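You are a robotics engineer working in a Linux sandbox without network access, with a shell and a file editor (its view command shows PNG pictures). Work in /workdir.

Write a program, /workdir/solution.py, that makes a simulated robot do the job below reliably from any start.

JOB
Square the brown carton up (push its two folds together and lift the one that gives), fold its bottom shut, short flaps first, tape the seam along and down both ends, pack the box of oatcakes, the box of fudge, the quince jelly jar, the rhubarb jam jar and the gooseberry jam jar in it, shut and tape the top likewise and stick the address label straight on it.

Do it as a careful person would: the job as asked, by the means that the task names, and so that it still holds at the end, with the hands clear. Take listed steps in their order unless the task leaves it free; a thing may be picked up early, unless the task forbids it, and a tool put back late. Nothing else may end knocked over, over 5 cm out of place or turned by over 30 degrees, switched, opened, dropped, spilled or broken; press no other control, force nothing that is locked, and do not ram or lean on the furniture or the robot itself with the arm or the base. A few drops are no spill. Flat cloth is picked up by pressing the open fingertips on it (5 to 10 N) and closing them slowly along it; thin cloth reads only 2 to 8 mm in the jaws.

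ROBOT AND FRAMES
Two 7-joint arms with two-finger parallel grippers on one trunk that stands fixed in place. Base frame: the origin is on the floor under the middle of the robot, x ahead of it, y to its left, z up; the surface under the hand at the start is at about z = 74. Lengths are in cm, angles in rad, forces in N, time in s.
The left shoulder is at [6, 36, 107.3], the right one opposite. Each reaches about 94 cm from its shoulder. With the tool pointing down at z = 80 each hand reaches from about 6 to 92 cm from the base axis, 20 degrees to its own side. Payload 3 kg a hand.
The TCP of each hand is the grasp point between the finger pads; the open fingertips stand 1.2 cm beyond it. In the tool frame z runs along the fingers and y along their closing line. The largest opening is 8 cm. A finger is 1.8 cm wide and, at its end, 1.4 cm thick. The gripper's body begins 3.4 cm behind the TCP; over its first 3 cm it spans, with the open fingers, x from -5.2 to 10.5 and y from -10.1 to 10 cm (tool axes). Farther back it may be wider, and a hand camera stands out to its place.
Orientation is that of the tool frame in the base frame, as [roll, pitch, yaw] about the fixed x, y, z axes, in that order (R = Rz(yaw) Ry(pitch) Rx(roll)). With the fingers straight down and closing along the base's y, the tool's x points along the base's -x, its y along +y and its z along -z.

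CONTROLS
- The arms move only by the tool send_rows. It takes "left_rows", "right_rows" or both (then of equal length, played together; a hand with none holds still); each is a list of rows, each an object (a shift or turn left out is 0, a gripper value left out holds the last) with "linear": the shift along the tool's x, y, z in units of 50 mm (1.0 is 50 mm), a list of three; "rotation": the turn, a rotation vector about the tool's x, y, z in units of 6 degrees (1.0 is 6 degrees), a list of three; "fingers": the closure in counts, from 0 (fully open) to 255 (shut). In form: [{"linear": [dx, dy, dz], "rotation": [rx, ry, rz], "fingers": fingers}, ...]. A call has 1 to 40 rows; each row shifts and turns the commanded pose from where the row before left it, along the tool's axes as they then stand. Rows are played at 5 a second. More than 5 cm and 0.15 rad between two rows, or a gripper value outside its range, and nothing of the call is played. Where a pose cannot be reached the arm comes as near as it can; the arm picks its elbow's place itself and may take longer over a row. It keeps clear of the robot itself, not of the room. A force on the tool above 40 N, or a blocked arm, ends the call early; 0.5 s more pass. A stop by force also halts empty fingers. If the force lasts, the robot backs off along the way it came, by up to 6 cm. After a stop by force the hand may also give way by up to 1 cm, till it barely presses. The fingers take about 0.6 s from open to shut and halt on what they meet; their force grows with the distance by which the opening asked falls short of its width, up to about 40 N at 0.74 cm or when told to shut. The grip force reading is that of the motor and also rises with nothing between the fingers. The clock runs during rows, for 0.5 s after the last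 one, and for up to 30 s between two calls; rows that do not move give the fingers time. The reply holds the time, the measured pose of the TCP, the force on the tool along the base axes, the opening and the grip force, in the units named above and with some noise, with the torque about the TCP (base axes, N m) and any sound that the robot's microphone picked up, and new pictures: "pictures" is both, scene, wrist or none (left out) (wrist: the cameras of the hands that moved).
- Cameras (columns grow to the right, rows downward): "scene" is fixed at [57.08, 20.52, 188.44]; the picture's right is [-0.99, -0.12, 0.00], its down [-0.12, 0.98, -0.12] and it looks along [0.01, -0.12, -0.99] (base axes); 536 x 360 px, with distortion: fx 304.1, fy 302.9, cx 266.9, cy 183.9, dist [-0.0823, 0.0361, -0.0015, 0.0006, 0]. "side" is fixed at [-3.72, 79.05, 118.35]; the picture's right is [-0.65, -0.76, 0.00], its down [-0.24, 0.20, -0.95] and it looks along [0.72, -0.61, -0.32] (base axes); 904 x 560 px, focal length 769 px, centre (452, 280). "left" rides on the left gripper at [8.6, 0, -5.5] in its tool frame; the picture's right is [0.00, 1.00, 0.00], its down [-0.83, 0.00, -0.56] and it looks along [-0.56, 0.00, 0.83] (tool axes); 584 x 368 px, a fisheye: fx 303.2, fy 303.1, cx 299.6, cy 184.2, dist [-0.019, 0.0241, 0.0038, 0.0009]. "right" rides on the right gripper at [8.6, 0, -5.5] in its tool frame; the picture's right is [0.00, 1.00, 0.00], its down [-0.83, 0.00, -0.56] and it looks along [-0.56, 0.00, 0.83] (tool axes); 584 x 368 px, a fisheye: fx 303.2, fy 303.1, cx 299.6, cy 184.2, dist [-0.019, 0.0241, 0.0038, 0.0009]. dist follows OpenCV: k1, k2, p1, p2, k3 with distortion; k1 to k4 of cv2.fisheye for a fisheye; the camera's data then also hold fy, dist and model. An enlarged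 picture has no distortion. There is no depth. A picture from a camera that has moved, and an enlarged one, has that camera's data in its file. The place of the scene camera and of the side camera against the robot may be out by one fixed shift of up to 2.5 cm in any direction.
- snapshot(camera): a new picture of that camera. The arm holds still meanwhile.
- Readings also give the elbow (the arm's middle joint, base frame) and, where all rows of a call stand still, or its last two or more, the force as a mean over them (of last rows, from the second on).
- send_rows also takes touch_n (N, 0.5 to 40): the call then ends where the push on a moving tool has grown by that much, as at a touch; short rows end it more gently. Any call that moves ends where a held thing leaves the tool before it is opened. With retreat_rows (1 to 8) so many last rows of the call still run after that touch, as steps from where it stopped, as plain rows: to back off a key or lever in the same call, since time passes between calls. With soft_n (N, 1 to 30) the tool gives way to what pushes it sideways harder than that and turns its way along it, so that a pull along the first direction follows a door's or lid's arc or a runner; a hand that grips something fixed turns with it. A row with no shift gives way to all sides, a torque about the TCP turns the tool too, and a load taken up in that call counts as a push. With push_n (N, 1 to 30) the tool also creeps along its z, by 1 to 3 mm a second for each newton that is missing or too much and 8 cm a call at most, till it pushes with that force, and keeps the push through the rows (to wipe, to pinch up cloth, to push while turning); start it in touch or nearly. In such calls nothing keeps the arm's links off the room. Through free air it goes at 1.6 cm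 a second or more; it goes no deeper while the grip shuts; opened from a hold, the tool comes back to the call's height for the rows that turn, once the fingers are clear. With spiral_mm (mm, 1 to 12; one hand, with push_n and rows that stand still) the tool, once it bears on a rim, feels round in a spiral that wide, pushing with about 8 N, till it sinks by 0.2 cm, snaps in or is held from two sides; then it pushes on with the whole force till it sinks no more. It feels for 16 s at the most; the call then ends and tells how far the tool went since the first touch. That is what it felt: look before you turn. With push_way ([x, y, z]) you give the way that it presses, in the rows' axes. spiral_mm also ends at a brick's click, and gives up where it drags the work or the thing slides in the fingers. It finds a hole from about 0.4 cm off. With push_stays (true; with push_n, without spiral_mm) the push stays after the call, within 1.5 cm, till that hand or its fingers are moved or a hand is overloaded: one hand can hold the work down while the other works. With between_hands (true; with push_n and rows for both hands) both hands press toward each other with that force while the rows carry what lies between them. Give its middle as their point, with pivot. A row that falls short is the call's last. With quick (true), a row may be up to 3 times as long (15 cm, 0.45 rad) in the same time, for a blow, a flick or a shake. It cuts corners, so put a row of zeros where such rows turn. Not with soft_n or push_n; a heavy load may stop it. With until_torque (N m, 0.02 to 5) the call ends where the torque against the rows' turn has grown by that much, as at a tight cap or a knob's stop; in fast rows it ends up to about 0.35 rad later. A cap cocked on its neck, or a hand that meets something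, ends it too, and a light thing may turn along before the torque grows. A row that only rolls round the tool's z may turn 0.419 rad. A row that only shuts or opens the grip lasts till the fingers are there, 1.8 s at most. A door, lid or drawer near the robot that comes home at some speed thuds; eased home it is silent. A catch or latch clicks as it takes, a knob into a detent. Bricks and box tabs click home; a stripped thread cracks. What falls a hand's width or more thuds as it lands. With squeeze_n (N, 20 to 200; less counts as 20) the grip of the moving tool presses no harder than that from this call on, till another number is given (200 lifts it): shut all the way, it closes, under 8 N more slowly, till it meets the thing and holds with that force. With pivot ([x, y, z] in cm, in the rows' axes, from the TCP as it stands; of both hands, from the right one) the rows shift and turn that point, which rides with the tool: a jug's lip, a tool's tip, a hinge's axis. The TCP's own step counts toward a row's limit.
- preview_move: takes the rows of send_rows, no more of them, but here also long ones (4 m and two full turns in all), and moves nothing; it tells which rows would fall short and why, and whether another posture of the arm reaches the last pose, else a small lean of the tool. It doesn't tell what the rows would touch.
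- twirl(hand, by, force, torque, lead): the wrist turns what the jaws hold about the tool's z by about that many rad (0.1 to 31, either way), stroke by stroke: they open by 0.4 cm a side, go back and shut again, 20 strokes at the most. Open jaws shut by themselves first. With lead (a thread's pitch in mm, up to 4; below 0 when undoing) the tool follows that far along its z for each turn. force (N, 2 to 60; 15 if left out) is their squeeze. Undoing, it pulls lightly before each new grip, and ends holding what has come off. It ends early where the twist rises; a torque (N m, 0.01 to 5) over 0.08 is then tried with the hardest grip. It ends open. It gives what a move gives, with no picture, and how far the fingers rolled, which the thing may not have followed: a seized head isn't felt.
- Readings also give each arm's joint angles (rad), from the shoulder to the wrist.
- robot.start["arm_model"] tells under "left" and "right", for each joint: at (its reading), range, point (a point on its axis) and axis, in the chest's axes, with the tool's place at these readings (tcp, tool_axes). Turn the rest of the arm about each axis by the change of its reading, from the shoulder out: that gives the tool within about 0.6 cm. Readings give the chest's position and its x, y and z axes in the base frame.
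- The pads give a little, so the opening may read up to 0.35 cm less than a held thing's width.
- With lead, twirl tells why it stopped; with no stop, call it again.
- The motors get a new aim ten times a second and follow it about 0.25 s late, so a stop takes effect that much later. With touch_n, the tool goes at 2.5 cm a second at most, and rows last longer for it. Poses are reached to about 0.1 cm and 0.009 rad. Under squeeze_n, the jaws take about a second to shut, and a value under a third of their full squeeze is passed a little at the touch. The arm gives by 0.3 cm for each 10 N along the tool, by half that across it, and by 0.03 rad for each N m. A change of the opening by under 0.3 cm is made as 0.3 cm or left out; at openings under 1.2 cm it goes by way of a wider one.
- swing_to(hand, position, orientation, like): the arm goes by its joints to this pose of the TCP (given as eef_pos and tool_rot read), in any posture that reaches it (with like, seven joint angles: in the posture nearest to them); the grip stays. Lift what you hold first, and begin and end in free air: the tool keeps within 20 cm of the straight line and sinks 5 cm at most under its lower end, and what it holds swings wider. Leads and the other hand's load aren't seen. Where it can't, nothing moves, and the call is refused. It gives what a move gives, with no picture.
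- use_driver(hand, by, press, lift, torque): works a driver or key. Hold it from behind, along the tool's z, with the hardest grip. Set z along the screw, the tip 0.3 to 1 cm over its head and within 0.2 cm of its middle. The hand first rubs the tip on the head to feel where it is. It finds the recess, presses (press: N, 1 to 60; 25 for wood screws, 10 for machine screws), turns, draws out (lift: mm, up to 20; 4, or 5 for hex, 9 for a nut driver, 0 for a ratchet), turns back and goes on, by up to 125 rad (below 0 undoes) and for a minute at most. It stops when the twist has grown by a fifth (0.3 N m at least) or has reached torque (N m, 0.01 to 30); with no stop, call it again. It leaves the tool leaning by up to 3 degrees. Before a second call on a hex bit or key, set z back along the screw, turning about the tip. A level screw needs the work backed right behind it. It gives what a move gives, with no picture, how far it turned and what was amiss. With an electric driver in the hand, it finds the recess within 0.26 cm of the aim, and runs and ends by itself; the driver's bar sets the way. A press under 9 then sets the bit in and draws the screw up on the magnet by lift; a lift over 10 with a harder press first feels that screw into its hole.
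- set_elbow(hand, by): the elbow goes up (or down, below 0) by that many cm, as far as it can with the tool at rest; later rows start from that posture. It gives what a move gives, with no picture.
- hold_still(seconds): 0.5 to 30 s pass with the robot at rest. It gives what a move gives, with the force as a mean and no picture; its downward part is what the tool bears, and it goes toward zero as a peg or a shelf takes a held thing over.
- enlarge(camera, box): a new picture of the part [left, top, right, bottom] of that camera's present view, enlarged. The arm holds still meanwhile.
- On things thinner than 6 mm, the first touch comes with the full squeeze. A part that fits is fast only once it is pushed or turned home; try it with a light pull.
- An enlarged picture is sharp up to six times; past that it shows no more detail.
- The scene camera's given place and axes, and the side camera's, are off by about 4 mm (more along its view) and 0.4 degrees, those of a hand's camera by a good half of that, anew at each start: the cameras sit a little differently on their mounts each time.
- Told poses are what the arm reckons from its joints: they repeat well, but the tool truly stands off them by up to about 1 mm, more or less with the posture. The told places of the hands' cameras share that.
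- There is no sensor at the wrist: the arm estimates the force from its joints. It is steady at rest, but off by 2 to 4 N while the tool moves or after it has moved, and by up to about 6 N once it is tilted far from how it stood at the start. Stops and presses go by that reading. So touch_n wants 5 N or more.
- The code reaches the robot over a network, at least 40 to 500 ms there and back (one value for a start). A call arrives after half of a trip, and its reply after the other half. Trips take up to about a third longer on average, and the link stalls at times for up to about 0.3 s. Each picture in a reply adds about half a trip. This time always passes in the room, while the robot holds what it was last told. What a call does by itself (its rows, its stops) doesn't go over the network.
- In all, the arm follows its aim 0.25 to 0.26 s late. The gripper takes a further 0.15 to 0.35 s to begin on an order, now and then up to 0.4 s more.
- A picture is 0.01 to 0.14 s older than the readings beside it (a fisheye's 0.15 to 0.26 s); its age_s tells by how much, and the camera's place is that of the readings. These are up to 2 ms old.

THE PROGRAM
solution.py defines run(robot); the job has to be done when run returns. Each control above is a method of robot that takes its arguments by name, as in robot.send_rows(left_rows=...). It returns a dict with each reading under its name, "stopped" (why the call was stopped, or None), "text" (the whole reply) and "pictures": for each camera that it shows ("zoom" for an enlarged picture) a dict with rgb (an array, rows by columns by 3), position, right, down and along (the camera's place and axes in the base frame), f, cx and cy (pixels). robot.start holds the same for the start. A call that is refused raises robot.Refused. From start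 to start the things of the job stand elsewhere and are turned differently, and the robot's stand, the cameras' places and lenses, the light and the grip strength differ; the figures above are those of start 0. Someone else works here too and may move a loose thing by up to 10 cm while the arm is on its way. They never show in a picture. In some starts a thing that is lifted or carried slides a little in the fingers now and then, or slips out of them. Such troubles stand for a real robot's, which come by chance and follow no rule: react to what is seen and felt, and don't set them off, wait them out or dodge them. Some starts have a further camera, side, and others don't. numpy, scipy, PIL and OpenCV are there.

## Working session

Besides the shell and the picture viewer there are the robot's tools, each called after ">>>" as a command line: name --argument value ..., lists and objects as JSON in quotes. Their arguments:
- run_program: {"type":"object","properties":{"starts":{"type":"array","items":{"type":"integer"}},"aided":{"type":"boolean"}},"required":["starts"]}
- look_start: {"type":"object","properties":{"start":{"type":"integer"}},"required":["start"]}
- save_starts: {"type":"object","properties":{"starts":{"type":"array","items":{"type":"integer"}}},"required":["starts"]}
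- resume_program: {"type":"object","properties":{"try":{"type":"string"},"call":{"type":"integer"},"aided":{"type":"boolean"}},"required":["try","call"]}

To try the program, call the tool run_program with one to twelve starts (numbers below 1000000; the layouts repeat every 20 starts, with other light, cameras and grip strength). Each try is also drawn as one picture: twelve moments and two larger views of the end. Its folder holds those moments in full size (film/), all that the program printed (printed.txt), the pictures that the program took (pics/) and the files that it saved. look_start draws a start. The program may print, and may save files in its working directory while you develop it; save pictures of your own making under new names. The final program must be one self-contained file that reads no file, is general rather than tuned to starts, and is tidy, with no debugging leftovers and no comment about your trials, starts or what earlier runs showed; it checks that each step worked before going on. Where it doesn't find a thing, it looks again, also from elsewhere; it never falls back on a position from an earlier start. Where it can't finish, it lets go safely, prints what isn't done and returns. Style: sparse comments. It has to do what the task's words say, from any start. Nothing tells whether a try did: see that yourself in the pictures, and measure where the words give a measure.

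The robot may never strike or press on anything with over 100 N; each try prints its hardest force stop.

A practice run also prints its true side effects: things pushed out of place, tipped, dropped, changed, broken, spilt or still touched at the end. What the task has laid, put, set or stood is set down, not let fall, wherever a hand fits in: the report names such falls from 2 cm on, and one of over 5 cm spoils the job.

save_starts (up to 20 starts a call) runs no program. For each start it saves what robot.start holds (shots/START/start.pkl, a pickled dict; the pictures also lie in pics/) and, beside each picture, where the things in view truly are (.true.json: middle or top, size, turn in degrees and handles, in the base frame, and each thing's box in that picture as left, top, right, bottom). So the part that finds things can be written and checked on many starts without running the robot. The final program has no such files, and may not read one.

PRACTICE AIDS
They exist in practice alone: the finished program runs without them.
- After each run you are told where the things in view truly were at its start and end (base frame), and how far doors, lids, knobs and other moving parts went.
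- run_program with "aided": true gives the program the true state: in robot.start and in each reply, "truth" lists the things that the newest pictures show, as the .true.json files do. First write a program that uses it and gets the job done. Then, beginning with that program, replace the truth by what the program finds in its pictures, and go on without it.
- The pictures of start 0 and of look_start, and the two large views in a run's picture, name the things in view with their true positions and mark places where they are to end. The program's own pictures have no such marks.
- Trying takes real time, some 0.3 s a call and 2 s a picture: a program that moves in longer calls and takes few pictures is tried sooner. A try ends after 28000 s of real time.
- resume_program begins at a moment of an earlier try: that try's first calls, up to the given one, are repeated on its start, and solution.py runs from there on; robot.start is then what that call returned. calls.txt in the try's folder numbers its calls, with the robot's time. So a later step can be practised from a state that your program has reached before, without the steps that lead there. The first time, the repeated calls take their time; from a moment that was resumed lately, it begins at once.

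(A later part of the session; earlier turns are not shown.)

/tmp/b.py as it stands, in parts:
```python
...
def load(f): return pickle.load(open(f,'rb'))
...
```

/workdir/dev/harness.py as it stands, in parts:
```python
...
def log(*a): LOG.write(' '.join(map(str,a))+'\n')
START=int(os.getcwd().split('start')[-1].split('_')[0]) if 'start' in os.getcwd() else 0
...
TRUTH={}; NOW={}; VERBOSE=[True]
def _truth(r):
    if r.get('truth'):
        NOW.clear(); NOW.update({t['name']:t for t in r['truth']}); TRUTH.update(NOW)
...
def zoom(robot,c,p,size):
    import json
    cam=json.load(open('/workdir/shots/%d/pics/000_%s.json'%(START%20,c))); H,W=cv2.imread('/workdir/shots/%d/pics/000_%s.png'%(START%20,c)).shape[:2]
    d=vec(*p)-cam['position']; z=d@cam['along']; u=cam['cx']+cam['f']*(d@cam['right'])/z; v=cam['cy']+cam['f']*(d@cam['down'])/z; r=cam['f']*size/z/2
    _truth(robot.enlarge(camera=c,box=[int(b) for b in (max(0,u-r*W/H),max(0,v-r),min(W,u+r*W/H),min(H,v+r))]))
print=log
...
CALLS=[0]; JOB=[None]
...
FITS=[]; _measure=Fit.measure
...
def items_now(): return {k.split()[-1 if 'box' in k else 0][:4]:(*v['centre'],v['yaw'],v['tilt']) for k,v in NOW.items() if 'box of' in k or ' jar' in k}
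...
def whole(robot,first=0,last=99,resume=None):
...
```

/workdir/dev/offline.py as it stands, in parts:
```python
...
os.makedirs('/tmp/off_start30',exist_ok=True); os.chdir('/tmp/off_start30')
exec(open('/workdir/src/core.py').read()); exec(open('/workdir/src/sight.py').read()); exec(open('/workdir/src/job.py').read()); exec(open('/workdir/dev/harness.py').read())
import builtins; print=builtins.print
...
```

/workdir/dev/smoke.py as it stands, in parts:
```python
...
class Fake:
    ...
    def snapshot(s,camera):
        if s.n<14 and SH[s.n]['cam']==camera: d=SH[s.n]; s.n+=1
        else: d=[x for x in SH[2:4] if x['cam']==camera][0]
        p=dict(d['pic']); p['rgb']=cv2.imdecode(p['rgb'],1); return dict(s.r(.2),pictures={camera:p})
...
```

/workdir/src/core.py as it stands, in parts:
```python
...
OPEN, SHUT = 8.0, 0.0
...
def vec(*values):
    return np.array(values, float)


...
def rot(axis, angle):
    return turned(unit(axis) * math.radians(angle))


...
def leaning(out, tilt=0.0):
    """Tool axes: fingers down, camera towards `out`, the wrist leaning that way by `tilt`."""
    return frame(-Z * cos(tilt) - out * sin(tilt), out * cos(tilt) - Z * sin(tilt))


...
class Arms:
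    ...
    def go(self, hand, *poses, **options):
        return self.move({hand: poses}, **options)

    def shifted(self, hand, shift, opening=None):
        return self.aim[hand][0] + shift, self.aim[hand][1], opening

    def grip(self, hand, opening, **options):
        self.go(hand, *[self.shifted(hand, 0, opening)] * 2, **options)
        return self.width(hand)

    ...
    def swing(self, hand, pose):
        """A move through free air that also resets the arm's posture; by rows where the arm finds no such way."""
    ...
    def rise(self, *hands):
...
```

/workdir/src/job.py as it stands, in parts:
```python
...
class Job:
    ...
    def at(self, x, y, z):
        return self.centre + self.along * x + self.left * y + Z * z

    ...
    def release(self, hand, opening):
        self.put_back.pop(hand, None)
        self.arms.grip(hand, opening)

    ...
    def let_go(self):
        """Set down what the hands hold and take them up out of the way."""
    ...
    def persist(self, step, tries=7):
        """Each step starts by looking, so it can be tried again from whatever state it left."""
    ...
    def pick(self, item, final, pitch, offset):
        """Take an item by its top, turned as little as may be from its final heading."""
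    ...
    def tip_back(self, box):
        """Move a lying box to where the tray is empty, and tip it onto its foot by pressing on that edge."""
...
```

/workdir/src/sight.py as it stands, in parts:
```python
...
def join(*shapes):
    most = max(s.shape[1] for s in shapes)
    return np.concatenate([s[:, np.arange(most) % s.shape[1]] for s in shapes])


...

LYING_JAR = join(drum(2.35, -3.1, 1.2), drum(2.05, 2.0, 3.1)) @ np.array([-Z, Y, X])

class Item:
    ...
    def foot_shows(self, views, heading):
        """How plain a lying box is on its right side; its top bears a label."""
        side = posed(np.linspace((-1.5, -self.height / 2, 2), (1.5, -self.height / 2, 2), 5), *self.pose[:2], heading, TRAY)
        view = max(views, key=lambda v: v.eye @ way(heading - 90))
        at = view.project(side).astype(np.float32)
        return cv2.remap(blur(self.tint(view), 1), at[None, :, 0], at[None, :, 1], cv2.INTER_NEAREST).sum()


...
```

```bash
cd /workdir && sed -n 1,215p src/job.py
```

```text
# Points of the hand, in the tool frame.
TIP = vec(0, 0, 1.2)
BLOCK = vec(-5.25, 0, -4.6)
FINGER = 0.9
HAND = join(block((-1.2, -5.5, -3.4), (1.2, 5.5, 1.2)), block((-5.3, -10.2, -12), (3.3, 10.2, -3.4)),
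            block((3, -2.5, -10), (11.5, 2.5, -5)), drum(6, -28, -12))
HAND_POINTS = np.array([(x, y, z) for x0, x1, width, z in ((0, 0, 4.4, 0.6), (-3, 3, 10.2, -3.4), (-5.3, -5.3, 3, -4.6), (6, 11.5, 2.5, -5),
                                                          (-4, 4, 10.2, -9), (-6, 6, 6, -15), (-6, 6, 6, -22))
                        for x in np.linspace(x0, x1, 3) for y in np.linspace(-width, width, 9)])

# Height of the long flaps' hinges when the carton stands bottom up, and upright.
BOTTOM_UP, UPRIGHT = 90.7, 83.8

# The tape gun's grip and roller, about the middle of its roll on the table.
GUN_GRIP = vec(-7.7, -2.6, 4.25)
GUN_ROLLER = vec(10.45, -6.1, 2.9)
GUN_NOSE = drum(1.3, 0, 5.4, *GUN_ROLLER[:2])[0]
HANDLE_END = vec(-17.3, -2.7, 2.9)
GUN_BODY = np.r_[drum(5.4, 0, 5.4)[0], GUN_NOSE, np.linspace((-19, -2.7, 2.9), (-6, -2.7, 2.9), 6)]
FEEDER = block((-5.7, -6, 0), (8.5, 6, 0))


def rectangle(x0, x1, y0, y1):
    """Points along its sides."""
    return np.array([(x, y, 0) for x in np.linspace(x0, x1, int((x1 - x0) / 2) + 2)
                     for y in np.linspace(y0, y1, int((y1 - y0) / 2) + 2) if x in (x0, x1) or y in (y0, y1)])


def headroom(points, axes, skyline):
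    """How high the hand stays above everything with its TCP at the points."""
    hand = np.array(points)[:, None] + HAND_POINTS @ axes.T
    return (hand[..., 2] - lookup(skyline, hand)).min()


class Job:
    def __init__(self, robot):
        self.arms = Arms(robot)
        self.cast, self.mount = {}, {h: np.zeros(3) for h in SIDE}
        self.edge = self.tray = self.to_any = self.to_tall = self.to_roll = self.to_tray = None
        self.centre, self.heading, self.corner, self.spot = np.zeros(3), 0.0, 2.0, None
        self.items = the_items()
        self.gun = self.gun_home = self.gripped = self.hold = self.taping = self.label = None
        self.put_back, self.creased = {}, set()
        self.notch_offsets = cycle((0.05, 0.2, -0.1))
        self.gun_away = self.laid = self.label_held = self.label_laid = False

    # The carton's frame: x along the seam away from the robot, y to the left, z as in the base.

    @property
    def along(self):
        return way(self.heading)

    @property
    def left(self):
        return way(self.heading + 90)

    def at(self, x, y, z):
        return self.centre + self.along * x + self.left * y + Z * z

    def out(self, hand):
        return self.left * SIDE[hand]

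    def ready(self, *hands, side=13.0, height=114.0, tilt=12.0):
        """Rise, and take up a fresh posture from which the camera sees the carton."""
        self.arms.rise(*hands)
        for hand in hands:
            self.arms.swing(hand, (self.at(0, side * SIDE[hand], height), leaning(self.out(hand), tilt)))

    def aside(self, hand, side=24):
        self.arms.go(hand, (self.at(0, side * SIDE[hand], 112), leaning(self.out(hand), 20), None))

    def both(self, pose, values, **options):
        return self.arms.move({h: [pose(h, *np.atleast_1d(v)) for v in values] for h in SIDE}, **options)

    def release(self, hand, opening):
        self.put_back.pop(hand, None)
        self.arms.grip(hand, opening)

    def lower_and_release(self, hand):
        arms = self.arms
        arms.go(hand, arms.shifted(hand, X * max(self.edge + 8 - arms.aim[hand][0][0], 0)), step=2)
        arms.go(hand, arms.shifted(hand, Z * (TABLE + 2 - arms.aim[hand][0][2])), step=1.0, touch_n=7)
        self.release(hand, arms.width(hand) + 2.5)

    def holds(self, hand):
        return hand in self.put_back and self.arms.note(self.arms.robot.hold_still(seconds=2))[hand + "_width"] > 0.12

    def let_go(self):
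        """Set down what the hands hold and take them up out of the way."""
        arms = self.arms
        for hand in ("right", "left"):
            with suppress(Trouble):
                if self.holds(hand):
                    self.put_back[hand]()
            with suppress(Trouble):
                if self.holds(hand):
                    self.lower_and_release(hand)
            self.put_back.pop(hand, None)
            with suppress(Trouble):
                if arms.aim[hand][0][2] < 104:
                    arms.go(hand, arms.shifted(hand, -arms.aim[hand][1][:, 2] * 5), step=2.5)
            with suppress(Trouble):
                arms.rise(hand)

    def persist(self, step, tries=7):
        """Each step starts by looking, so it can be tried again from whatever state it left."""
        for _ in range(tries - 1):
            try:
                return step()
            except Trouble as trouble:
                print(f"Trying again: {str(trouble).split(';')[0]}.")
                self.let_go()
        return step()

    # Looking.

    def look(self, *hands, fingers=False):
        views = []
        for hand in hands:
            picture = dict(self.arms.robot.snapshot(camera=hand)["pictures"][hand])
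            picture["position"] = vec(*picture["position"]) + self.arms.pose(hand)[1] @ self.mount[hand]
            if hand not in self.cast:
                self.cast[hand] = table_cast(picture)
            views.append(View(picture, self.cast[hand], fingers))
            position, axes = self.arms.pose("left" if hand == "right" else "right")
            views[-1].hide(HAND @ axes.T + position)
        return views

    def survey(self):
        arms = self.arms

        def lookout(hand, x, y):
            return vec(x, y * SIDE[hand], 118), leaning(-X, -15), OPEN
        arms.move({h: [arms.shifted(h, Z * 8 - X * 2, OPEN)] for h in SIDE})
        for hand in ("right", "left"):
            arms.swing(hand, lookout(hand, 42, 24))
        self.edge = table_edge(self.look(*SIDE))
        for x, y in ((19, 24), (14, 34), (25, 18)):
            arms.move({h: [lookout(h, self.edge + x, y)] for h in SIDE})
            views = self.look(*SIDE)
            on_table = (MAP[..., 0] > self.edge) & (MAP[..., 0] < self.edge + 55)
            flat = find_flat(views, on_table)
            if flat is None:
                continue
            left = MAP[..., 1] > flat.values[1]
            gun, label = find_gun(views[1:], on_table & ~left), find_label(views[1:], on_table & ~left)
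            items = [item.find(views[:1], on_table & left) for item in self.items]
            if gun and label and all(items):
                break
        else:
            raise Trouble("not all things were found")
        self.place_carton(flat.values)
        self.gun, self.gun_home, self.label = gun.values, gun.values, label.values
        for item, found in zip(self.items, items):
            item.pose = found.values[:3]
        self.tray = np.mean([item.pose for item in self.items], 0) * (1, 1, 0)
        taken, tall = occupied(views, self.edge, flat.shape(*flat.values))
        goods = join(*[posed(i.shape(2.4), *i.pose) for i in self.items])
        tall |= footprint(join(posed(FEEDER, *self.label), goods))
        self.to_tray = distances(footprint(goods.reshape(1, -1, 3)))
        self.to_any, self.to_tall = distances(taken | tall), distances(tall)
        self.to_roll = distances(tall | footprint(posed(drum(5.4, 0, 0), *self.gun)))

    def calibrate(self):
        """Two looks from opposite sides show how far each hand's camera sits off its told place."""
        jar = min((i for i in self.items if not i.length), key=lambda i: i.pose[0])
        things = {"left": (jar.pose, 60, jar.find), "right": (self.gun, 175, find_gun)}
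        seen = {h: [] for h in SIDE}
        for turn in (0, 180):
            for hand, (pose, heading, find) in things.items():
                self.arms.swing(hand, (vec(*pose[:2], 104), leaning(way(heading + turn))))
                seen[hand].append(find(self.look(hand), within(pose, 4)))
        for hand, (first, second) in seen.items():
            if first and second and np.linalg.norm((second.values - first.values)[:2]) < 1.8:
                self.mount[hand] = leaning(way(things[hand][1])).T @ vec(*(second.values - first.values)[:2] / 2, 0)

    def place_carton(self, values):
        self.centre, self.heading = vec(*values[:2], 0), values[2]

    def fit_carton(self, views, shape, forms, spreads, wide):
        shifts = np.arange(-12, 13, 3) if wide else [0]
        turns = range(-75, 91, 15) if wide else [0]
        guesses = [(self.centre[0] + dx, self.centre[1] + dy, self.heading + turn, *form)
                   for dx in shifts for dy in shifts for turn in turns for form in forms]
        return Fit(views, View.card, lambda x, y, heading, *form: posed(shape(*form), x, y, heading),
                   guesses, (1, 1, 4, *spreads), (0, 10, 5, 2) if wide else (10, 5, 2),
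                   vec(0, 0, 0, *[2 / s ** 1.3 for s in spreads]))

    def see(self, *states, hands=tuple(SIDE)):
        """Find the carton. A state is a shape, likely values of it and their spreads; the best one and its values are returned."""
        views = self.look(*hands)
        for wide, again in ((False, False), (True, False), (True, True)):
            if again:
                back = {h: [self.arms.shifted(h, 0)] for h in hands}
                self.arms.move({h: [self.arms.shifted(h, Z * 8 + self.out(h) * 6)] for h in hands})
                views = self.look(*hands)
                self.arms.move(back)
            fits = [self.fit_carton(views, *state, wide) for state in states]
            best = max(fits, key=lambda fit: fit.merit)
            if best.around < (0.45 if best.bare < 0.02 else 0.12) and best.bare < 0.08:
                self.place_carton(best.values)
                return fits.index(best), best.values[3:]
        raise Trouble("the carton is not as it should be")

    def lying(self):
        return lying_shape, [[self.corner]], [4]

    def standing(self, level, *forms):
        """A form gives the angles of the upper flaps: short and long, or far, left, near and right."""
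        def shape(corner, *flaps):
            return carton_shape(corner, flaps, STRAIGHT if level == BOTTOM_UP else CLOSED) + Z * (level - 4.8)
        return shape, [(self.corner, *np.resize(form, 4)) for form in forms], [4, 12, 8, 12, 8]

    def see_flaps(self, level, *forms, hands=tuple(SIDE)):
        self.corner, *flaps = self.see(self.standing(level, *forms), hands=hands)[1]
```

```bash
cd /workdir && sed -n 845,1171p src/job.py; cat dev/harness.py dev/build.py
```

```text
            # Bottom up and upright it has the same outline; which of the two it is follows from what was done.
            stands, values = self.see(on_end, self.standing(UPRIGHT, (0, 0)) if self.laid else self.standing(BOTTOM_UP, (90, 90)))
            if not stands:
                self.laid = True
                self.stand_upright()
            elif not self.laid:
                self.lay_down()
            else:
                self.corner = values[0]
                if not self.carry_to_spot(UPRIGHT):
                    return
        raise Trouble("the carton does not stay upright")

    # Packing.

    def splay(self):
        """Bend both long flaps out at once, so that their forces cancel."""
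        def push(hand, angle, clear=0, rise=0):
            up, face = self.flap_axes(self.out(hand), angle)
            point = self.at(0, 7 * SIDE[hand], UPRIGHT + rise) + up * 5.2 - face * (clear + FINGER * abs(cos(angle + 15)))
            return placed(point, leaning(self.out(hand), 15), TIP, SHUT)
        self.both(push, [(0, 1.2, 6), (0, 1.2, 0)])
        self.both(push, range(0, -136, -15), step=1.0)
        self.both(push, [(-110, 0, 0), (-85, 0, 0), (-60, 0, 0), (-50, 0, 6)], step=2)

    def inside(self, item):
        return (np.abs((vec(*item.pose[:2], 0) - self.centre) @ rot(Z, self.heading)) < (10, 7, 1)).all()

    def search(self, item):
        """Look from high up for an item that is not where it was."""
        allowed = within(item.pose, 35) & (MAP[..., 0] > self.edge) & (MAP[..., 1] > self.centre[1] - 10)
        for x, y, tilt in ((19, 28, -15), (8, 40, -15), (14, self.centre[1], 0), (30, 24, 5)):
            self.arms.swing("left", (vec(self.edge + x, y, 118), leaning(-X, tilt)))
            views = self.look("left")
            found = item.find(views, allowed)
            if found:
                return found
            found = item.find_lying(views, allowed)
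            if found:
                item.pose, item.toppled = found.values[:3], True
                raise Trouble(f"the {item.name} has toppled")
        raise Trouble(f"the {item.name} was not found")

    def pick(self, item, final, pitch, offset):
        """Take an item by its top, turned as little as may be from its final heading."""
        arms = self.arms

        def hand(height, opening=None, crosswise=False):
            if item.length:
                middle = final if self.inside(item) else min(max(final, 80), 170)
                towards = middle + wrap(item.pose[2] - middle, 180)
                towards += math.copysign(90, 130 - towards) * crosswise
            elif self.inside(item):
                towards = final
            elif np.linalg.norm(item.pose[:2] - (6, 36)) > 68:
                towards = 160 if pitch > 0 else 30
            else:
                towards = min(max(final, 40), 200)
            tip = max(TRAY + item.height + height, (79.5 + 0.035 * abs(pitch)) * self.inside(item))
            return placed(vec(*item.pose[:2], tip) + way(towards) * offset, leaning(way(towards), pitch), TIP, opening)
        for attempt in range(3):
            # Glare may hide an end of a box, so it is seen from the side first.
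            arms.swing("left", hand(21, crosswise=bool(item.length)))
            arms.grip("left", OPEN, squeeze_n=200)
            views = self.look("left", fingers=True)
            found = item.find(views, within(item.pose, 15))
            item.pose = (found or self.search(item)).values[:3]
            if not found:
                arms.swing("left", hand(21))
            arms.go("left", hand(18), hand(5))
            closer = item.find(views * bool(item.length) + self.look("left", fingers=True), within(item.pose, 3))
            if closer:
                item.pose = closer.values[:3]
            if closer or attempt:
                arms.go("left", hand(1.5, 6.2), step=2)
                low = hand(-min(item.height - 4.35, 1.45))
                if not arms.go("left", low, step=1.0, touch_n=8) and 3.6 < arms.grip("left", SHUT, squeeze_n=20) < 4.9:
                    self.put_back["left"] = lambda: self.set_down(low)
                    return
                arms.grip("left", 6.2)
            arms.go("left", hand(20))
            if item.length and self.see_toppled(item):
                raise Trouble(f"the {item.name} has toppled")
        raise Trouble(f"the {item.name} could not be taken")

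    def see_toppled(self, box):
        """Whether the box lies on its face. If so, its heading is made such that its foot is on the right."""
        heading, views = 110 + wrap(box.pose[2] - 110, 180), []
        for side in (-90, 90):
            self.arms.swing("left", (vec(*box.pose[:2], 101) + way(heading + side) * 10, leaning(way(heading))))
            self.arms.grip("left", OPEN, squeeze_n=200)
            views += self.look("left")
        upright, lying = (box.find(views, within(box.pose, 6), lying) for lying in (False, True))
        box.toppled = bool(lying) and not (upright and upright.merit > lying.merit)
        if box.toppled:
            box.pose = lying.values[:3]
            box.pose[2] = max(box.pose[2], box.pose[2] + 180, key=lambda heading: box.foot_shows(views, heading))
            for item in self.items:
                found = not (item.packed or item.toppled) and item.find(views, within(item.pose, 8))
                item.pose = found.values[:3] if found else item.pose
        return box.toppled

    def tip_back(self, box):
        """Move a lying box to where the tray is empty, and tip it onto its foot by pressing on that edge."""
        arms, half = self.arms, box.height / 2
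        if not self.see_toppled(box) or self.inside(box):
            return
        room = distances(footprint(join(*[posed(i.shape(2.4), *i.pose) for i in self.items if i is not box and not i.packed])))
        offset = max(np.linspace(-0.3, 0.3, 7) * box.length,
                     key=lambda x: min(lookup(room, posed(rectangle(x - 1, x + 1, -5.2, 5.2), *box.pose)).min(), 1.5) - 0.1 * abs(x))
        turn = wrap(box.pose[2] - 110, 180) + 110 - box.pose[2]
        swept, fingers = rectangle(-box.length / 2, box.length / 2, -half - BOX_DEPTH, half), rectangle(-3.5, 3.5, -half - 7, half + 2.2)
        spots, plans = MAP[self.to_tray == 0][::3], []
        for heading in np.arange(0, 201, 10) - turn:
            under, beside = (spots[:, None] + posed(points, 0, 0, heading) for points in (swept, np.r_[swept, fingers]))
            merit = np.minimum(lookup(room, beside).min(1), 1.5) - lookup(self.to_tray, under).max(1)
            plans.append((merit.max(), *spots[merit.argmax(), :2], heading))
        target = vec(*max(plans)[1:])

        def hand(pose, height, opening=None):
            return placed(posed(X * offset, *pose, TRAY + BOX_DEPTH - 1.5 + height), leaning(way(pose[2] + turn)), TIP, opening)
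        arms.swing("left", hand(box.pose, 22))
        arms.go("left", hand(box.pose, 5, box.height + 1.2))
        if arms.go("left", hand(box.pose, 0), step=1.0, touch_n=8) or abs(arms.grip("left", SHUT, squeeze_n=20) - box.height) > 0.6:
            arms.grip("left", box.height + 1.2)
            raise Trouble(f"the {box.name} was missed")
        self.put_back["left"] = lambda: self.set_down(hand(box.pose, 0), box.height + 1.2)
        arms.go("left", hand(box.pose, 8), *[hand(box.pose + (target - box.pose) * t, 8) for t in np.linspace(0, 1, 7)[1:]], step=3)
        arms.go("left", hand(target, 1.5))
        arms.go("left", hand(target, -0.3), step=0.5, touch_n=6)
        self.release("left", box.height + 1.2)
        box.pose = target
        arms.go("left", hand(target, 8))

        def press(y, z):
            axes = leaning(way(110 + wrap(target[2] - 20, 180)))
            return placed(posed(-Y * (half + FINGER + y), *target, TRAY + z), axes, TIP, 4.2)
        arms.go("left", press(-0.7, 9), press(-0.7, 5))
        arms.go("left", *[press(3.75 * sin(a) - 0.7 * cos(a), 3.75 * cos(a) + 0.7 * sin(a)) for a in range(0, 61, 6)], press(5, 3), step=0.4)
        arms.go("left", press(5, 20))
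        box.pose, box.toppled = target + way(target[2] - 90) * (half + BOX_DEPTH / 2), False

    def stand_up(self, jar):
        """Take a toppled jar by its middle and turn it so far that it settles on its foot, on the emptied tray."""
        arms, views = self.arms, []
        jar.toppled, jar.packed = False, self.inside(jar)
        if jar.packed:
            return
        for turn in (90, 0):
            arms.swing("left", (vec(*jar.pose[:2], 102), leaning(way(jar.pose[2] + turn))))
            arms.grip("left", OPEN, squeeze_n=200)
            views += self.look("left")
        found = jar.find_lying(views, within(jar.pose, 6))
        if not found or jar.find(views, within(jar.pose, 6)):
            return
        jar.pose = found.values
        middle, axes = posed(X * 0.2, *jar.pose, 77.2), leaning(way(jar.pose[2]), 15)
        arms.swing("left", (middle + Z * 24, axes))
        arms.go("left", (middle + Z * 5, axes, 7))
        arms.go("left", (middle, axes, 7), step=1.0, touch_n=8)
        if not 4.2 < arms.grip("left", SHUT, squeeze_n=20) < 5.2:
            arms.grip("left", 7)
            raise Trouble(f"the {jar.name} was missed")
        self.put_back["left"] = lambda: self.set_down((middle, axes, None))
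        arms.go("left", arms.shifted("left", Z * 25), step=3)
        jar.pose, slant = self.tray, leaning(way(315), -65)
        arms.swing("left", (self.tray + Z * 102, slant))
        arms.go("left", (self.tray + Z * 80, slant, None), step=3)
        arms.go("left", (self.tray + Z * 77.6, slant, None), step=0.4, touch_n=6)
        self.release("left", 5.8)
        arms.go("left", arms.shifted("left", -slant[:, 2] * 6), step=1.5)
        arms.rise("left")

    def set_down(self, pose, opening=6.2):
        arms = self.arms
        arms.go("left", arms.shifted("left", Z * (99 - arms.aim["left"][0][2])), *[(pose[0] + Z * z, *pose[1:]) for z in (19, 1)], step=3)
        arms.go("left", (pose[0] - Z * 0.5, *pose[1:]), step=0.5, touch_n=6)
        self.release("left", opening)

    def put_in(self, item, x, y, heading, pitch=0.0, offset=0.0):
        """The camera ends up towards `heading` of the carton's frame."""
        arms = self.arms

        def hand(y, z, opening=None):
            towards = way(self.heading + heading)
            inward = np.interp(z, [85, 87], [0, max(abs(x) + (item.length or 0) / 2 - 8.6, 0)])
            return placed(self.at(x, y, z) + towards * (offset + inward), leaning(towards, pitch), TIP, opening)
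        self.pick(item, self.heading + heading, pitch, offset)
        arms.go("left", arms.shifted("left", Z * 19), step=3)
        self.see_flaps(UPRIGHT, (0, -72), hands=["right"])
        arms.go("left", hand(y, 97.5), step=3)
        item.pose = vec(*self.at(x, y, 0)[:2], self.heading)
        floor = 79.5 + 0.035 * abs(pitch)
        for x, y in ((x, y), (x + 0.7, y + 0.3), (x - 0.7, y + 0.3)):
            arms.go("left", hand(y, 87), step=2.5)
            if not arms.go("left", hand(y, 85), hand(y, floor), step=1.0, touch_n=12) or arms.aim["left"][0][2] < floor + 2:
                break
            arms.go("left", hand(y, 87), step=1.5)
        else:
            raise Trouble(f"something is in the way of the {item.name}")
        self.release("left", 4.6)
        arms.go("left", hand(y, 82), step=1.5)
        if item.length:
            arms.go("left", hand(2.8, 82))
            arms.grip("left", 1.3, squeeze_n=200)
            arms.go("left", hand(2.9, 79.5), step=1.0)
            arms.go("left", *[hand(min(2.9, 4.25 - w / 2), 79.5, w) for w in np.linspace(1.7, 5.7, 11)], step=0.5)
            arms.go("left", hand(1.6, 79.5, 4), hand(1.6, 82), step=1.5)
        arms.go("left", hand(y, 101, OPEN), squeeze_n=200)
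        if not item.find(self.look("left", fingers=True), within(item.pose, 5)):
            arms.go("left", (self.at(x, y, 103), leaning(self.left), OPEN))
            if not item.find(self.look("left", fingers=True), within(item.pose, 5)):
                raise Trouble(f"the {item.name} does not stand in the carton")
        item.packed = True

    def pack(self):
        for _ in range(3):
            self.ready(*SIDE)
            if max(self.see_flaps(UPRIGHT, (0, 0), (0, -72))[1::2]) < -50:
                break
            self.splay()
        else:
            raise Trouble("the long flaps do not stay open")
        self.aside("right", 27)
        slots = [(-4.7, -2.0, 0, 0, 1.3), (5.2, -2.0, 180, 0, 1.8), (5.6, 1.8, 180, 17), (0, 1.8, 180, -15), (-5.6, 1.8, 0, 17)]
        for item, slot in sorted(zip(self.items, slots), key=lambda pair: (not pair[0].length, pair[0].toppled)):
            if item.toppled:
                (self.tip_back if item.length else self.stand_up)(item)
            if not item.packed:
                self.put_in(item, *slot)

    # The label. It bends at two lines, a third of its length apart.

    @staticmethod
    def pinch(point, along, pitch, opening=None):
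        """Fingers slanting down along `along`, one above the other, their tips at `point`."""
        left = np.cross(Z, along)
        return placed(point, rot(left, pitch - 90) @ leaning(-left), TIP, opening)

    def take_label(self):
        arms = self.arms
        for dx, dy, height in ((0, 0, 104), (-5, 4, 114), (5, -4, 114)):
            arms.swing("right", (vec(self.label[0] + dx, self.label[1] + dy, height), leaning(way(self.label[2] - 90))))
            found = find_label(self.look("right"), within(self.label, 15))
            if found:
                break
        else:
            raise Trouble("the label was not found")
        self.label = found.values
        place, along = vec(*self.label[:2], LABEL_HEIGHT), way(self.label[2])

        def hand(x, z, opening=None, pitch=57):
            return self.pinch(place + along * x + Z * z, along, pitch, opening)
        arms.swing("right", hand(0, 22, pitch=85))
        arms.go("right", hand(-6, 5, 3.6), hand(-6, -0.3, 3.6))
        arms.go("right", hand(-3.4, -0.3, 3.6), step=0.7)
        arms.go("right", *[hand(-3.4 + 0.2 * t, -0.3 + 2.5 * t, 3.6 * (1 - t)) for t in np.linspace(0, 1, 9)[1:]])
        arms.grip("right", SHUT)
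        self.label_held = True
        with suppress(Astray):
            arms.go("right", hand(-3, 6), hand(0, 14, pitch=62), step=1.2)
        arms.rise("right")
        arms.swing("right", hand(2, 22, pitch=85))
        if find_label(self.look("right"), within(self.label, 6)):
            self.label_held = False
            arms.grip("right", 3.6)
            raise Trouble("the label was missed")

    def lay_label(self):
        arms = self.arms
        top = UPRIGHT + 0.35

        def hand(angle, pitch, back=0, opening=None):
            bend = self.at(5.7 - 7.65 * cos(angle), -3, top + 7.65 * sin(angle))
            return self.pinch(bend + (Z * sin(pitch) - self.along * cos(pitch)) * (2.3 + back), self.along, pitch, opening)
        high = hand(68, 57)
        arms.swing("right", (high[0] + Z * 12, hand(68, 70)[1]))
        arms.go("right", (high[0] + Z * 2, *high[1:]))
        arms.go("right", *[hand(a, np.interp(a, [5, 68], [48, 57])) for a in np.linspace(68, 5, 10)], step=0.6)
        self.label_laid = True
        arms.go("right", hand(-4, 48), step=0.3, touch_n=7)
        arms.go("right", *[arms.shifted("right", 0, 1.2)] * 3)
        arms.go("right", arms.shifted("right", -self.along * 2.5 + Z * 0.3), step=0.4)
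        arms.go("right", arms.shifted("right", Z * 8 - self.along * 3))

    def press_label(self):
        arms = self.arms
        top, axes = UPRIGHT + 0.35, leaning(-self.left)
        arms.swing("right", (self.at(0, -3, 106), axes))
        arms.go("right", placed(self.at(0, -3, top + 3), axes, TIP, SHUT))
        for opening in (SHUT, 3.6, 7.6):
            for y in (-3, -5.4, -0.6):
                arms.go("right", *[placed(self.at(0, y, top + z), axes, TIP, opening) for z in (2, 2, 0.8, 0.3, 0.1, -0.1, -0.3, -0.3, 2)], step=2.5)
        arms.go("right", arms.shifted("right", Z * 15))

    def label_carton(self):
        self.ready(*SIDE)
        self.aside("left")
        if not self.label_held:
            self.take_label()
        if not self.label_laid:
            self.see_flaps(UPRIGHT, (90, 90), hands=["left"])
            self.lay_label()
        self.press_label()
        self.ready(*SIDE)
        found = find_label(self.look(*SIDE), within(self.centre, 8), UPRIGHT + 0.35)
        if not found or abs(wrap(found.values[2] - self.heading, 180)) > 6:
            raise Trouble("the label does not lie straight on the carton")

    def steps(self):
        return [("finding the things", self.survey), ("checking the cameras", self.calibrate),
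                ("squaring the carton up", self.square_up), ("standing it bottom up", self.stand_bottom_up),
                ("shutting and taping the bottom", lambda: self.seal(BOTTOM_UP)), ("turning it over", self.turn_over),
                ("packing", self.pack), ("shutting and taping the top", lambda: self.seal(UPRIGHT)),
                ("sticking the label on", self.label_carton)]


def run(robot):
    job = Job(robot)
    steps = job.steps()
    for done, (_, step) in enumerate(steps):
        try:
            job.persist(step)
        except Exception as trouble:
            job.let_go()
            print(f"Stopped: {trouble}. Not done: {', '.join(name for name, _ in steps[done:])}.")
            return
import re,sys,os,pickle,traceback,time
np.set_printoptions(precision=2,suppress=True,linewidth=170)
LOG=open('log.txt','w',buffering=1)
def log(*a): LOG.write(' '.join(map(str,a))+'\n')
START=int(os.getcwd().split('start')[-1].split('_')[0]) if 'start' in os.getcwd() else 0
MODELS=pickle.load(open('/workdir/shots/%d/start.pkl'%(START%20),'rb'))['arm_model']
TRUTH={}; NOW={}; VERBOSE=[True]
def _truth(r):
    if r.get('truth'):
        NOW.clear(); NOW.update({t['name']:t for t in r['truth']}); TRUTH.update(NOW)
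def words(r): return [l[:150] for l in r.get('text','').split('\n') if l and not l.startswith(('left_','right_','chest','time_s','truth','stops so','right joints','left joints'))]
def tstr():
    c=NOW.get('brown carton',{})
    return '%s %s/%s '%(c.get('centre'),c.get('yaw'),c.get('tilt'))+' '.join('%s=%.0f'%(''.join(w[0] for w in n.split()[2:4]).replace('bw','Bw'),t['now']) for n,t in sorted(NOW.items()) if 'now' in t)
_note=Arms.note; LAST={}; NCALL=[0]
def note(self,r):
    old=self.state; _note(self,r); _truth(r); NCALL[0]+=1
    f=[x for x in traceback.extract_stack()[:-1] if x.name not in ('move','go','grip','swing','try_swing','note','<lambda>','both')][-1]
    s='#%d %s:%d t=%.0f'%(CALLS[0],f.name,f.lineno,r['time_s'])
    for h in SIDE:
        if np.abs(vec(*r[h+'_eef_pos'])-old[h+"_eef_pos"]).max()>.15 or abs(r[h+'_width']-old[h+'_width'])>.1:
            q=vec(*r[h+'_joint angles']); ch=self.chains[h]; m=np.minimum(q-ch.low,ch.high-q)
            s+=' %s%s F%s w%.2f'%(h[0].upper(),np.round(r[h+'_eef_pos'],1),np.round(r[h+'_ft_force']).astype(int),r[h+'_width'])+(' j%d:%.2f'%(m.argmin()+1,m.min()) if m.min()<.12 else '')+(' q3=%.1f'%q[2] if abs(q[2])>1 else '')
    t=re.sub(r" (bb|fb|lb|rb)=90| Bw=93| [lr]w=87| ..=-?[01]\b","",tstr()) if NOW else ""
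    if t!=LAST.get('t'): s+=' | '+t; LAST['t']=t
    s=re.sub(r" (bb|fb|lb|rb)=90| Bw=93| [lr]w=87","",s)
    if VERBOSE[0] or words(r): log(s,*words(r))
    return r
Arms.note=note
def zoom(robot,c,p,size):
    import json
    cam=json.load(open('/workdir/shots/%d/pics/000_%s.json'%(START%20,c))); H,W=cv2.imread('/workdir/shots/%d/pics/000_%s.png'%(START%20,c)).shape[:2]
    d=vec(*p)-cam['position']; z=d@cam['along']; u=cam['cx']+cam['f']*(d@cam['right'])/z; v=cam['cy']+cam['f']*(d@cam['down'])/z; r=cam['f']*size/z/2
    _truth(robot.enlarge(camera=c,box=[int(b) for b in (max(0,u-r*W/H),max(0,v-r),min(W,u+r*W/H),min(H,v+r))]))
print=log
def run(robot):
    robot=Proxy(robot)
    _truth(robot.start)
    try: trial(robot)
    except Exception as e:
        log('FAILED',repr(e)[:200],[(x.name,x.lineno) for x in traceback.extract_tb(e.__traceback__)][2:])
        if JOB[0]: _let(JOB[0])
def cam_pose(target,dist,along,up):
    a=unit(along); Rt=frame(a,up)@frame(vec(-0.56,0,0.83),X).T
    return target-a*dist-Rt@vec(8.6,0,-5.5),Rt,None
SHOTS=[]
def keep(tag,cam,r,**extra):
    _truth(r); pic=dict(r['pictures'][cam if cam in r['pictures'] else 'zoom']); pic['rgb']=cv2.imencode('.png',pic['rgb'])[1]
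    pickle.dump(dict(tag=tag,cam=cam,pic=pic,now=dict(NOW),all=dict(TRUTH),**extra),open('shot_%03d_%s_%s.pkl'%(len(SHOTS),tag,cam),'wb')); SHOTS.append(tag)

CALLS=[0]; JOB=[None]
class Proxy:
    def __init__(self,robot): self._r=robot; self.start=dict(robot.start,arm_model=MODELS)
    def __getattr__(self,name):
        a=getattr(self._r,name)
        if name in ('start','Refused') or not callable(a): return a
        def call(**k):
            try: r=a(**k)
            except self._r.Refused as e:
                CALLS[0]+=1; log('#%d REFUSED'%CALLS[0],name,str(e)[:120]); raise
            CALLS[0]+=1
            if name=='snapshot':
                j=JOB[0]; f=[x.name for x in traceback.extract_stack()[:-1] if x.name not in ('look','<lambda>','<listcomp>','see','see_logged','see_flaps')][-1]
                keep('%04d_%s'%(CALLS[0],f),k['camera'],r,centre=j.centre,heading=j.heading,corner=j.corner,mount=dict(j.mount),cast=dict(j.cast),pose={h:j.arms.pose(h) for h in SIDE})
            return r
        return call
def true_carton(job):
    t=NOW.get('brown carton')
    return t and (t['centre'],t['yaw'],t['tilt'])
_see=Job.see
def see_logged(self,*a,**k):
    before=(*self.centre[:2],self.heading); t0=time.process_time(); del FITS[:]
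    try: r=_see(self,*a,**k)
    finally: txt=' '.join('[%.0f %.3f %.2f]'%(f.merit,f.bare,f.around) for f in FITS)
    log('SEE',vec(*before),'->',vec(*self.centre[:2],self.heading),r[0],np.round(r[1]),txt,'cpu %.1f'%(time.process_time()-t0),'| true',tstr() if NOW else '')
    return r
Job.see=see_logged
_let=Job.let_go
def let_logged(self):
    e=sys.exc_info()[1]; log('RETRY',repr(e)[:130],[(x.name,x.lineno) for x in traceback.extract_tb(e.__traceback__) if x.name not in('go','move','<lambda>','persist')] if e else '',' '.join('[%.0f %.3f %.2f]'%(f.merit,f.bare,f.around) for f in FITS[-6:])); _let(self)
Job.let_go=let_logged
_hold=Job.see_hold
def hold_logged(self):
    r=_hold(self); t=NOW.get('red tape gun'); x=''
    if t:
        p,R=self.arms.pose('right'); c=R.T@(vec(*t['centre'])-p); h=R.T@(vec(*t['handles'][0])-p)
        x='true pivot %.1f centre %s'%(math.degrees(math.atan2(c[2]-h[2],h[0]-c[0])),c)
    log('HOLD',r,self.hold[0]-GUN_GRIP,'pivot %.1f'%math.degrees(math.asin(self.hold[1][0,2])),x,'grip',self.arms.state['right_grasp_force']); return r
Job.see_hold=hold_logged
FITS=[]; _measure=Fit.measure
def measure(self): _measure(self); FITS.append(self); del FITS[:-8]
Fit.measure=measure
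TRAIL=[]; STEP=[0]; _rows=Arms.rows
def rows_logged(self,*a):
    rows,trail=_rows(self,*a); j=JOB[0]
    f=[x.name for x in traceback.extract_stack()[:-1] if x.name not in ('move','go','grip','swing','<lambda>','both')][-1]
    if j: TRAIL.append((STEP[0],f,j.centre,j.heading,trail))
    return rows,trail
Arms.rows=rows_logged
def items_now(): return {k.split()[-1 if 'box' in k else 0][:4]:(*v['centre'],v['yaw'],v['tilt']) for k,v in NOW.items() if 'box of' in k or ' jar' in k}
_put=Job.put_in
def put_logged(self,item,*a):
    _put(self,item,*a)
    if TRUTH:
        _truth(self.arms.robot._r.snapshot(camera='scene')); CALLS[0]+=1
        log('PUT',item.name,{k:(*np.round(rot(Z,-self.heading)@(vec(*v[:3])-self.centre),1).tolist(),round(wrap(v[3]-self.heading,90)),v[4]) for k,v in items_now().items() if abs(v[1]-self.centre[1])<12})
Job.put_in=put_logged
def save_state(job,tag):
    pickle.dump(TRAIL,open('trail.pkl','wb'))
    d={k:v for k,v in job.__dict__.items() if k not in ('arms','items','put_back','notch_offsets')}
    d['items']=[{k:v for k,v in i.__dict__.items() if k!='tint'} for i in job.items]; d['aim']=job.arms.aim
    pickle.dump(d,open('state_%04d_%s.pkl'%(CALLS[0],tag),'wb'))
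def load_state(job,run,call):
    import glob
    d=pickle.load(open(glob.glob('/workdir/runs/%s*/state_%04d_*.pkl'%(run,call))[0],'rb'))
    for i,v in zip(job.items,d.pop('items')): i.__dict__.update(v)
    job.arms.aim=d.pop('aim'); job.__dict__.update(d); CALLS[0]=call
def whole(robot,first=0,last=99,resume=None):
    job=JOB[0]=Job(robot)
    if resume: load_state(job,*resume)
    for k,(name,step) in list(enumerate(job.steps()))[first:last]:
        save_state(job,str(k)); log('=== STEP',k,name,'call',CALLS[0],'t=%.0f'%job.arms.state['time_s'])
        STEP[0]=k; job.persist(step)
        if k<2: log('edge',job.edge,'gun',job.gun,'label',job.label,'items',[i.pose for i in job.items],'mount',job.mount)
        if k==3: log('spot',job.spot)
    save_state(job,'end'); log('=== END call',CALLS[0],'t=%.0f'%job.arms.state['time_s'])
    return job
def gun_in_hand(job,robot,tag=''):
    _truth(robot.snapshot(camera='right')); t=NOW.get('red tape gun')
    if not t: return log('GUN unseen')
    p,R=job.arms.pose('right'); c=R.T@(vec(*t['centre'])-p); h=R.T@(vec(*t['handles'][0])-p)
    log('GUN',tag,'centre',c,'handle',h,'pivot %.1f'%math.degrees(math.atan2(c[2]-h[2],h[0]-c[0])),'w',job.arms.width('right'),job.arms.state['right_grasp_force'])
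_stripe=View.stripe; STRIPES=[]
def stripe_logged(self,*a): r=_stripe(self,*a); STRIPES.append(r); return r
View.stripe=stripe_logged
_bare=Job.taped
def bare_logged(self,*a):
    del STRIPES[:]; r=_bare(self,*a)
    log('tape',r,np.round(STRIPES[:6],2),np.round(np.reshape(STRIPES[6:],(12,-1)).max(1).min(),2) if STRIPES else ''); return r
Job.taped=bare_logged
HULL=np.concatenate([block((-19,-3.75,1.15),(-5.8,-1.65,4.65))[0],drum(5.4,0,5.3)[0],drum(1.3,0,5.4,10.45,-6.1)[0],drum(1.3,5.3,5.8)[0]])
def true_gun(t):
    from scipy.optimize import least_squares
    c=vec(*t['centre']); d=c-t['handles'][0]
    def res(v):
        R=turned(v); low=(c+(HULL-(-3.7,-1,2.9))@R.T)[:,2].min()-TABLE
        return np.r_[R@(9.4,1.6,0)-d,(math.degrees(math.acos(np.clip(R[2,2],-1,1)))-t['tilt'])*.2,wrap(math.degrees(math.atan2(R[1,0],R[0,0]))-t['yaw'])*.1,low*(.3 if low<0 else .03)]
    best=min((least_squares(res,rotvec(rot(Z,t['yaw'])@rot(Y,p)@rot(X,r))) for r in (3,60,90,120,177,-60,-90,-120) for p in (-15,15)),key=lambda r:r.cost)
    R=turned(best.x); return c-R@(-3.7,-1,2.9),R
def gun_text(o,R): return 'gun %s head %.0f slope %.0f roll %.0f'%(np.round(o,1),math.degrees(math.atan2(R[1,0],R[0,0])),math.degrees(math.asin(R[2,0])),math.degrees(math.atan2(R[2,1],R[2,2])))
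_locate=Job.locate_gun
def locate_logged(self,level):
    TRUTH.pop('red tape gun',None); o,R=_locate(self,level); t=TRUTH.get('red tape gun'); x=''
    if t: ot,Rt=true_gun(t); x='TRUE '+gun_text(ot,Rt)+' ERR end %.1f roll %.1f'%(np.linalg.norm(o-ot+(R-Rt)@HANDLE_END),np.linalg.norm(o-ot+(R-Rt)@(0,0,2.9)))
    log('GUNPOSE',gun_text(o,R),x); return o,R
Job.locate_gun=locate_logged
import sys,os
# usage: build.py [tail]   -> solution.py
parts=[open('/workdir/src/%s.py'%n).read().rstrip()+'\n' for n in ('core','sight','job') if os.path.exists('/workdir/src/%s.py'%n)]
s='\n\n'.join(parts)
if len(sys.argv)>1: s+='\n\n'+open('/workdir/dev/harness.py').read()+'\n'+open(sys.argv[1]).read()
open('/workdir/solution.py','w').write(s)
compile(s,'solution.py','exec')
```

```bash
cd /workdir && python3 - <<'E'
s=open('src/sight.py').read()
old="LYING_JAR = join("
assert s.count(old)==1
s=s.replace(old,"TRAY, BOX_DEPTH = 74.4, 4.0\n"+old)
open('src/sight.py','w').write(s)
E
cat dev/smoke.py | head -60; cat dev/brief.sh; cat dev/offline.py; ls runs/089_start158 | head -20; cat runs/089_start158/printed.txt; python3 - <<'E'
import json,glob
for f in glob.glob('/workdir/shots/18/pics/000_scene.true.json'):
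    d=json.load(open(f))
    for t in (d if isinstance(d,list) else d.get('things',d)):
        if any(w in t['name'] for w in ('box','jar','tray')): print({k:v for k,v in t.items() if k!='box'})
E
```

```text
# runs solution.py (dev build) on a fake robot: catches typos; pictures are replayed from run 055_start22
import os,sys,pickle,glob,numpy as np,cv2
from scipy.spatial.transform import Rotation as R
os.makedirs('/tmp/smoke_start22',exist_ok=True); os.chdir('/tmp/smoke_start22'); os.system('rm -f *')
G={'__name__':'sol'}; exec(compile(open('/workdir/solution.py').read(),'solution.py','exec'),G)
SH=[pickle.load(open(f,'rb')) for f in sorted(glob.glob('/workdir/runs/055_start22/shot_*.pkl'))]
class Fake:
    class Refused(Exception): pass
    def __init__(s):
        s.start=pickle.load(open('/workdir/shots/2/start.pkl','rb')); s.s={k:v for k,v in s.start.items() if k!='pictures'}; s.s.update(stopped=None,text=''); s.n=0
    def r(s,dt,text=''): s.s['time_s']+=dt; return dict(s.s,text=text)
    def send_rows(s,**k):
        import traceback; st=[x.name for x in traceback.extract_stack()]
        for h in ('left','right'):
            p=np.array(s.s[h+'_eef_pos']); r=R.from_euler('xyz',s.s[h+'_tool_rot'])
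            for row in k.get(h+'_rows',[]):
                assert np.linalg.norm(row['linear'])<=1.001 and np.linalg.norm(row['rotation'])*np.radians(6)<=0.1501
                p=p+r.apply(np.array(row['linear'])*5); r=r*R.from_rotvec(np.array(row['rotation'])*np.radians(6)); n=len(k[h+'_rows'])
                if 'fingers' in row:
                    w=8*(1-row['fingers']/255)
                    if w<0.1: w=2.2 if any('gun' in x for x in st) else 4.0 if 'pick' in st else 0.32 if any('stand_' in x for x in st) else 0
                    s.s[h+'_width']=w
            s.s[h+'_eef_pos']=list(p); s.s[h+'_tool_rot']=list(r.as_euler('xyz'))
        return s.r(n/5+.7,'heard: rip, snap' if 'tape' in st else '')
    def swing_to(s,hand,position,orientation,like): s.s[hand+'_eef_pos']=position; s.s[hand+'_tool_rot']=orientation; return s.r(2.5)
    def hold_still(s,seconds): return s.r(seconds)
    def snapshot(s,camera):
        if s.n<14 and SH[s.n]['cam']==camera: d=SH[s.n]; s.n+=1
        else: d=[x for x in SH[2:4] if x['cam']==camera][0]
        p=dict(d['pic']); p['rgb']=cv2.imdecode(p['rgb'],1); return dict(s.r(.2),pictures={camera:p})
J=G['Job']; see=J.see; SEQ={}
def fake_see(self,*states,hands=None):
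    import traceback; st=[x.name for x in traceback.extract_stack()]
    for x in states: x[0](*x[1][0])
    if getattr(self.arms.robot,'_r',self.arms.robot).n<14: return see(self,*states)
    f=[x for x in st if x in('square_up','stand_bottom_up','shut','check_shut','taped','turn_over','pack','put_in','label_carton')][-1]; n=SEQ[f]=SEQ.get(f,-1)+1
    k=min(n,1) if f=='stand_bottom_up' else int(n!=1) if f=='turn_over' else 0
    forms=states[k][1]; m=n%2 if f in('shut','pack') else 3 if f=='square_up' else 0
    return k,np.array(forms[min(m,len(forms)-1)],float)
J.see=fake_see
G['handle_in_grip']=lambda *a:(np.array([-1.,0,0]),0.)
G['View'].stripe=lambda *a:0.5
_fl=G['find_label']; _if=G['Item'].find
class F0:
    def __init__(s,v): s.values=np.array(v,float)
def fl(views,allowed,height=None):
    import traceback; st=[x.name for x in traceback.extract_stack()]
    if 'survey' in st: return _fl(views,allowed)
    SEQ['l']=SEQ.get('l',0)+1
    return None if SEQ['l']==2 else F0([50,-40,0])
G['find_label']=fl
G['Item'].find=lambda s,v,a,**k: _if(s,v,a,**k) if s.pose is None else F0([*s.pose,2])
G['run'](Fake())
if os.path.exists('log.txt'): os.system("grep -E '===|FAILED|RETRY' log.txt | cut -c1-400 | tail -%s"%(sys.argv[1] if len(sys.argv)>1 else 2))
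#!/bin/bash
# usage: brief.sh RUN [pattern]
for d in /workdir/runs/$1*; do echo "--- $(basename $d)"; grep -E "${2:-^PUT|^tape|^HOLD|^RETRY|=== END|spot|stopped in|REFUSED|FAILED|thud|left the tool|^not done}" $d/log.txt | grep -v "changed by as much" | cut -c1-${3:-210}; done
import os,sys,pickle,glob,numpy as np,cv2
os.makedirs('/tmp/off_start30',exist_ok=True); os.chdir('/tmp/off_start30')
exec(open('/workdir/src/core.py').read()); exec(open('/workdir/src/sight.py').read()); exec(open('/workdir/src/job.py').read()); exec(open('/workdir/dev/harness.py').read())
import builtins; print=builtins.print
class R0:
    def __init__(s,k): s.start=pickle.load(open('/workdir/shots/%d/start.pkl'%(k%20),'rb'))
def job_of(run,call):
    j=Job(R0(int(run.split('start')[1]))); load_state(j,run,call); return j
calls.txt
film
film.png
pics
printed.txt
solution.py
Trying again: a fold was missed.
Trying again: a fold was missed.
Trying again: stopped in row 8 (left hand): the held thing left the tool.
Trying again: the box of oatcakes could not be taken.
Trying again: the box of oatcakes could not be taken.
Trying again: the box of oatcakes could not be taken.
Trying again: the box of oatcakes could not be taken.
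Trying again: the box of oatcakes could not be taken.
Stopped: the box of oatcakes could not be taken. Not done: packing, shutting and taping the top, sticking the label on.
{'name': 'box of oatcakes', 'centre': [70.1, 37.8, 77.4], 'size': [10.0, 4.0, 6.0], 'yaw': -35.0, 'tilt': 0, 'foot_top_z': [74.4, 80.4]}
{'name': 'box of fudge', 'centre': [70.9, 26.6, 77.1], 'size': [4.0, 7.5, 5.5], 'yaw': -35.0, 'tilt': 0, 'foot_top_z': [74.4, 79.9]}
{'name': 'quince jelly jar', 'centre': [57.0, 23.2, 77.5], 'size': [4.8, 4.8, 6.2], 'yaw': -35.0, 'tilt': 0, 'foot_top_z': [74.4, 80.6]}
{'name': 'rhubarb jam jar', 'centre': [64.9, 18.9, 77.5], 'size': [4.8, 4.8, 6.2], 'yaw': -35.0, 'tilt': 0, 'foot_top_z': [74.4, 80.6]}
{'name': 'gooseberry jam jar', 'centre': [62.1, 30.6, 77.5], 'size': [4.8, 4.8, 6.2], 'yaw': -35.0, 'tilt': 0, 'foot_top_z': [74.4, 80.6]}
{'name': 'preserves tray', 'centre': [66.1, 28.5, 74.5], 'size': [19.0, 28.0, 1.1], 'yaw': -35.0, 'tilt': 0, 'foot_top_z': [74.0, 75.1]}
```

```bash
cd /workdir && cat > dev/topple.py <<'E'
def show(job,tag):
    r=job.arms.robot._r.snapshot(camera='scene'); _truth(r); CALLS[0]+=1
    log('STATE',tag,items_now())
    zoom(job.arms.robot._r,'scene',(*job.tray[:2],76),34); CALLS[0]+=1
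_st=Job.see_toppled
def st_logged(self,box):
    del FITS[:]; r=_st(self,box); t=TRUTH[box.name]
    log('TOPPLED',r,box.pose,'true',t['centre'],t['yaw'],t['tilt'],' '.join('[%.0f %.2f %.2f]'%(f.merit,f.inside,f.around) for f in FITS),[box.foot_shows.__name__]); return r
Job.see_toppled=st_logged
def trial(robot):
    job=whole(robot,0,2); arms=job.arms
    arms.go('right',(vec(42,-30,112),leaning(-X),None))
    oat,fudge=job.items[:2]
    def step(box):
        if box.toppled:
            job.tip_back(box); arms.swing('left',(vec(42,40,112),leaning(-X))); show(job,'tipped')
        job.pick(box,0 if box is oat else 180,0,1.3)
    for box,sign in ((oat,1 if START%2 else -1),(fudge,1 if START%4<2 else -1)):
        job.pick(box,0 if box is oat else 180,0,0)
        p,R=arms.aim['left']
        arms.go('left',(p+Z*12,R,None),step=3)
        arms.go('left',(p+Z*12,R@rot(X,sign*35),None))
        job.release('left',7.5); arms.grip('left',OPEN); arms.rise('left')
        arms.swing('left',(vec(42,40,112),leaning(-X))); show(job,'dropped '+box.name)
        try: job.persist(lambda: step(box),tries=4)
        except Trouble as e:
            log('GAVEUP',e); job.let_go(); continue
        log('RETAKEN',box.name)
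        arms.go('left',arms.shifted('left',Z*19),step=3)
        spot=job.at(0,-5 if box is oat else 5,0)
        arms.swing('left',(spot+Z*100,leaning(Y)))
        arms.go('left',(spot+Z*82,leaning(Y),None)); arms.go('left',(spot+Z*78,leaning(Y),None),step=.5,touch_n=6)
        job.release('left',6.2); arms.rise('left'); box.packed=True; box.pose=spot
E
python3 dev/build.py dev/topple.py && echo built
```

```text
built
```

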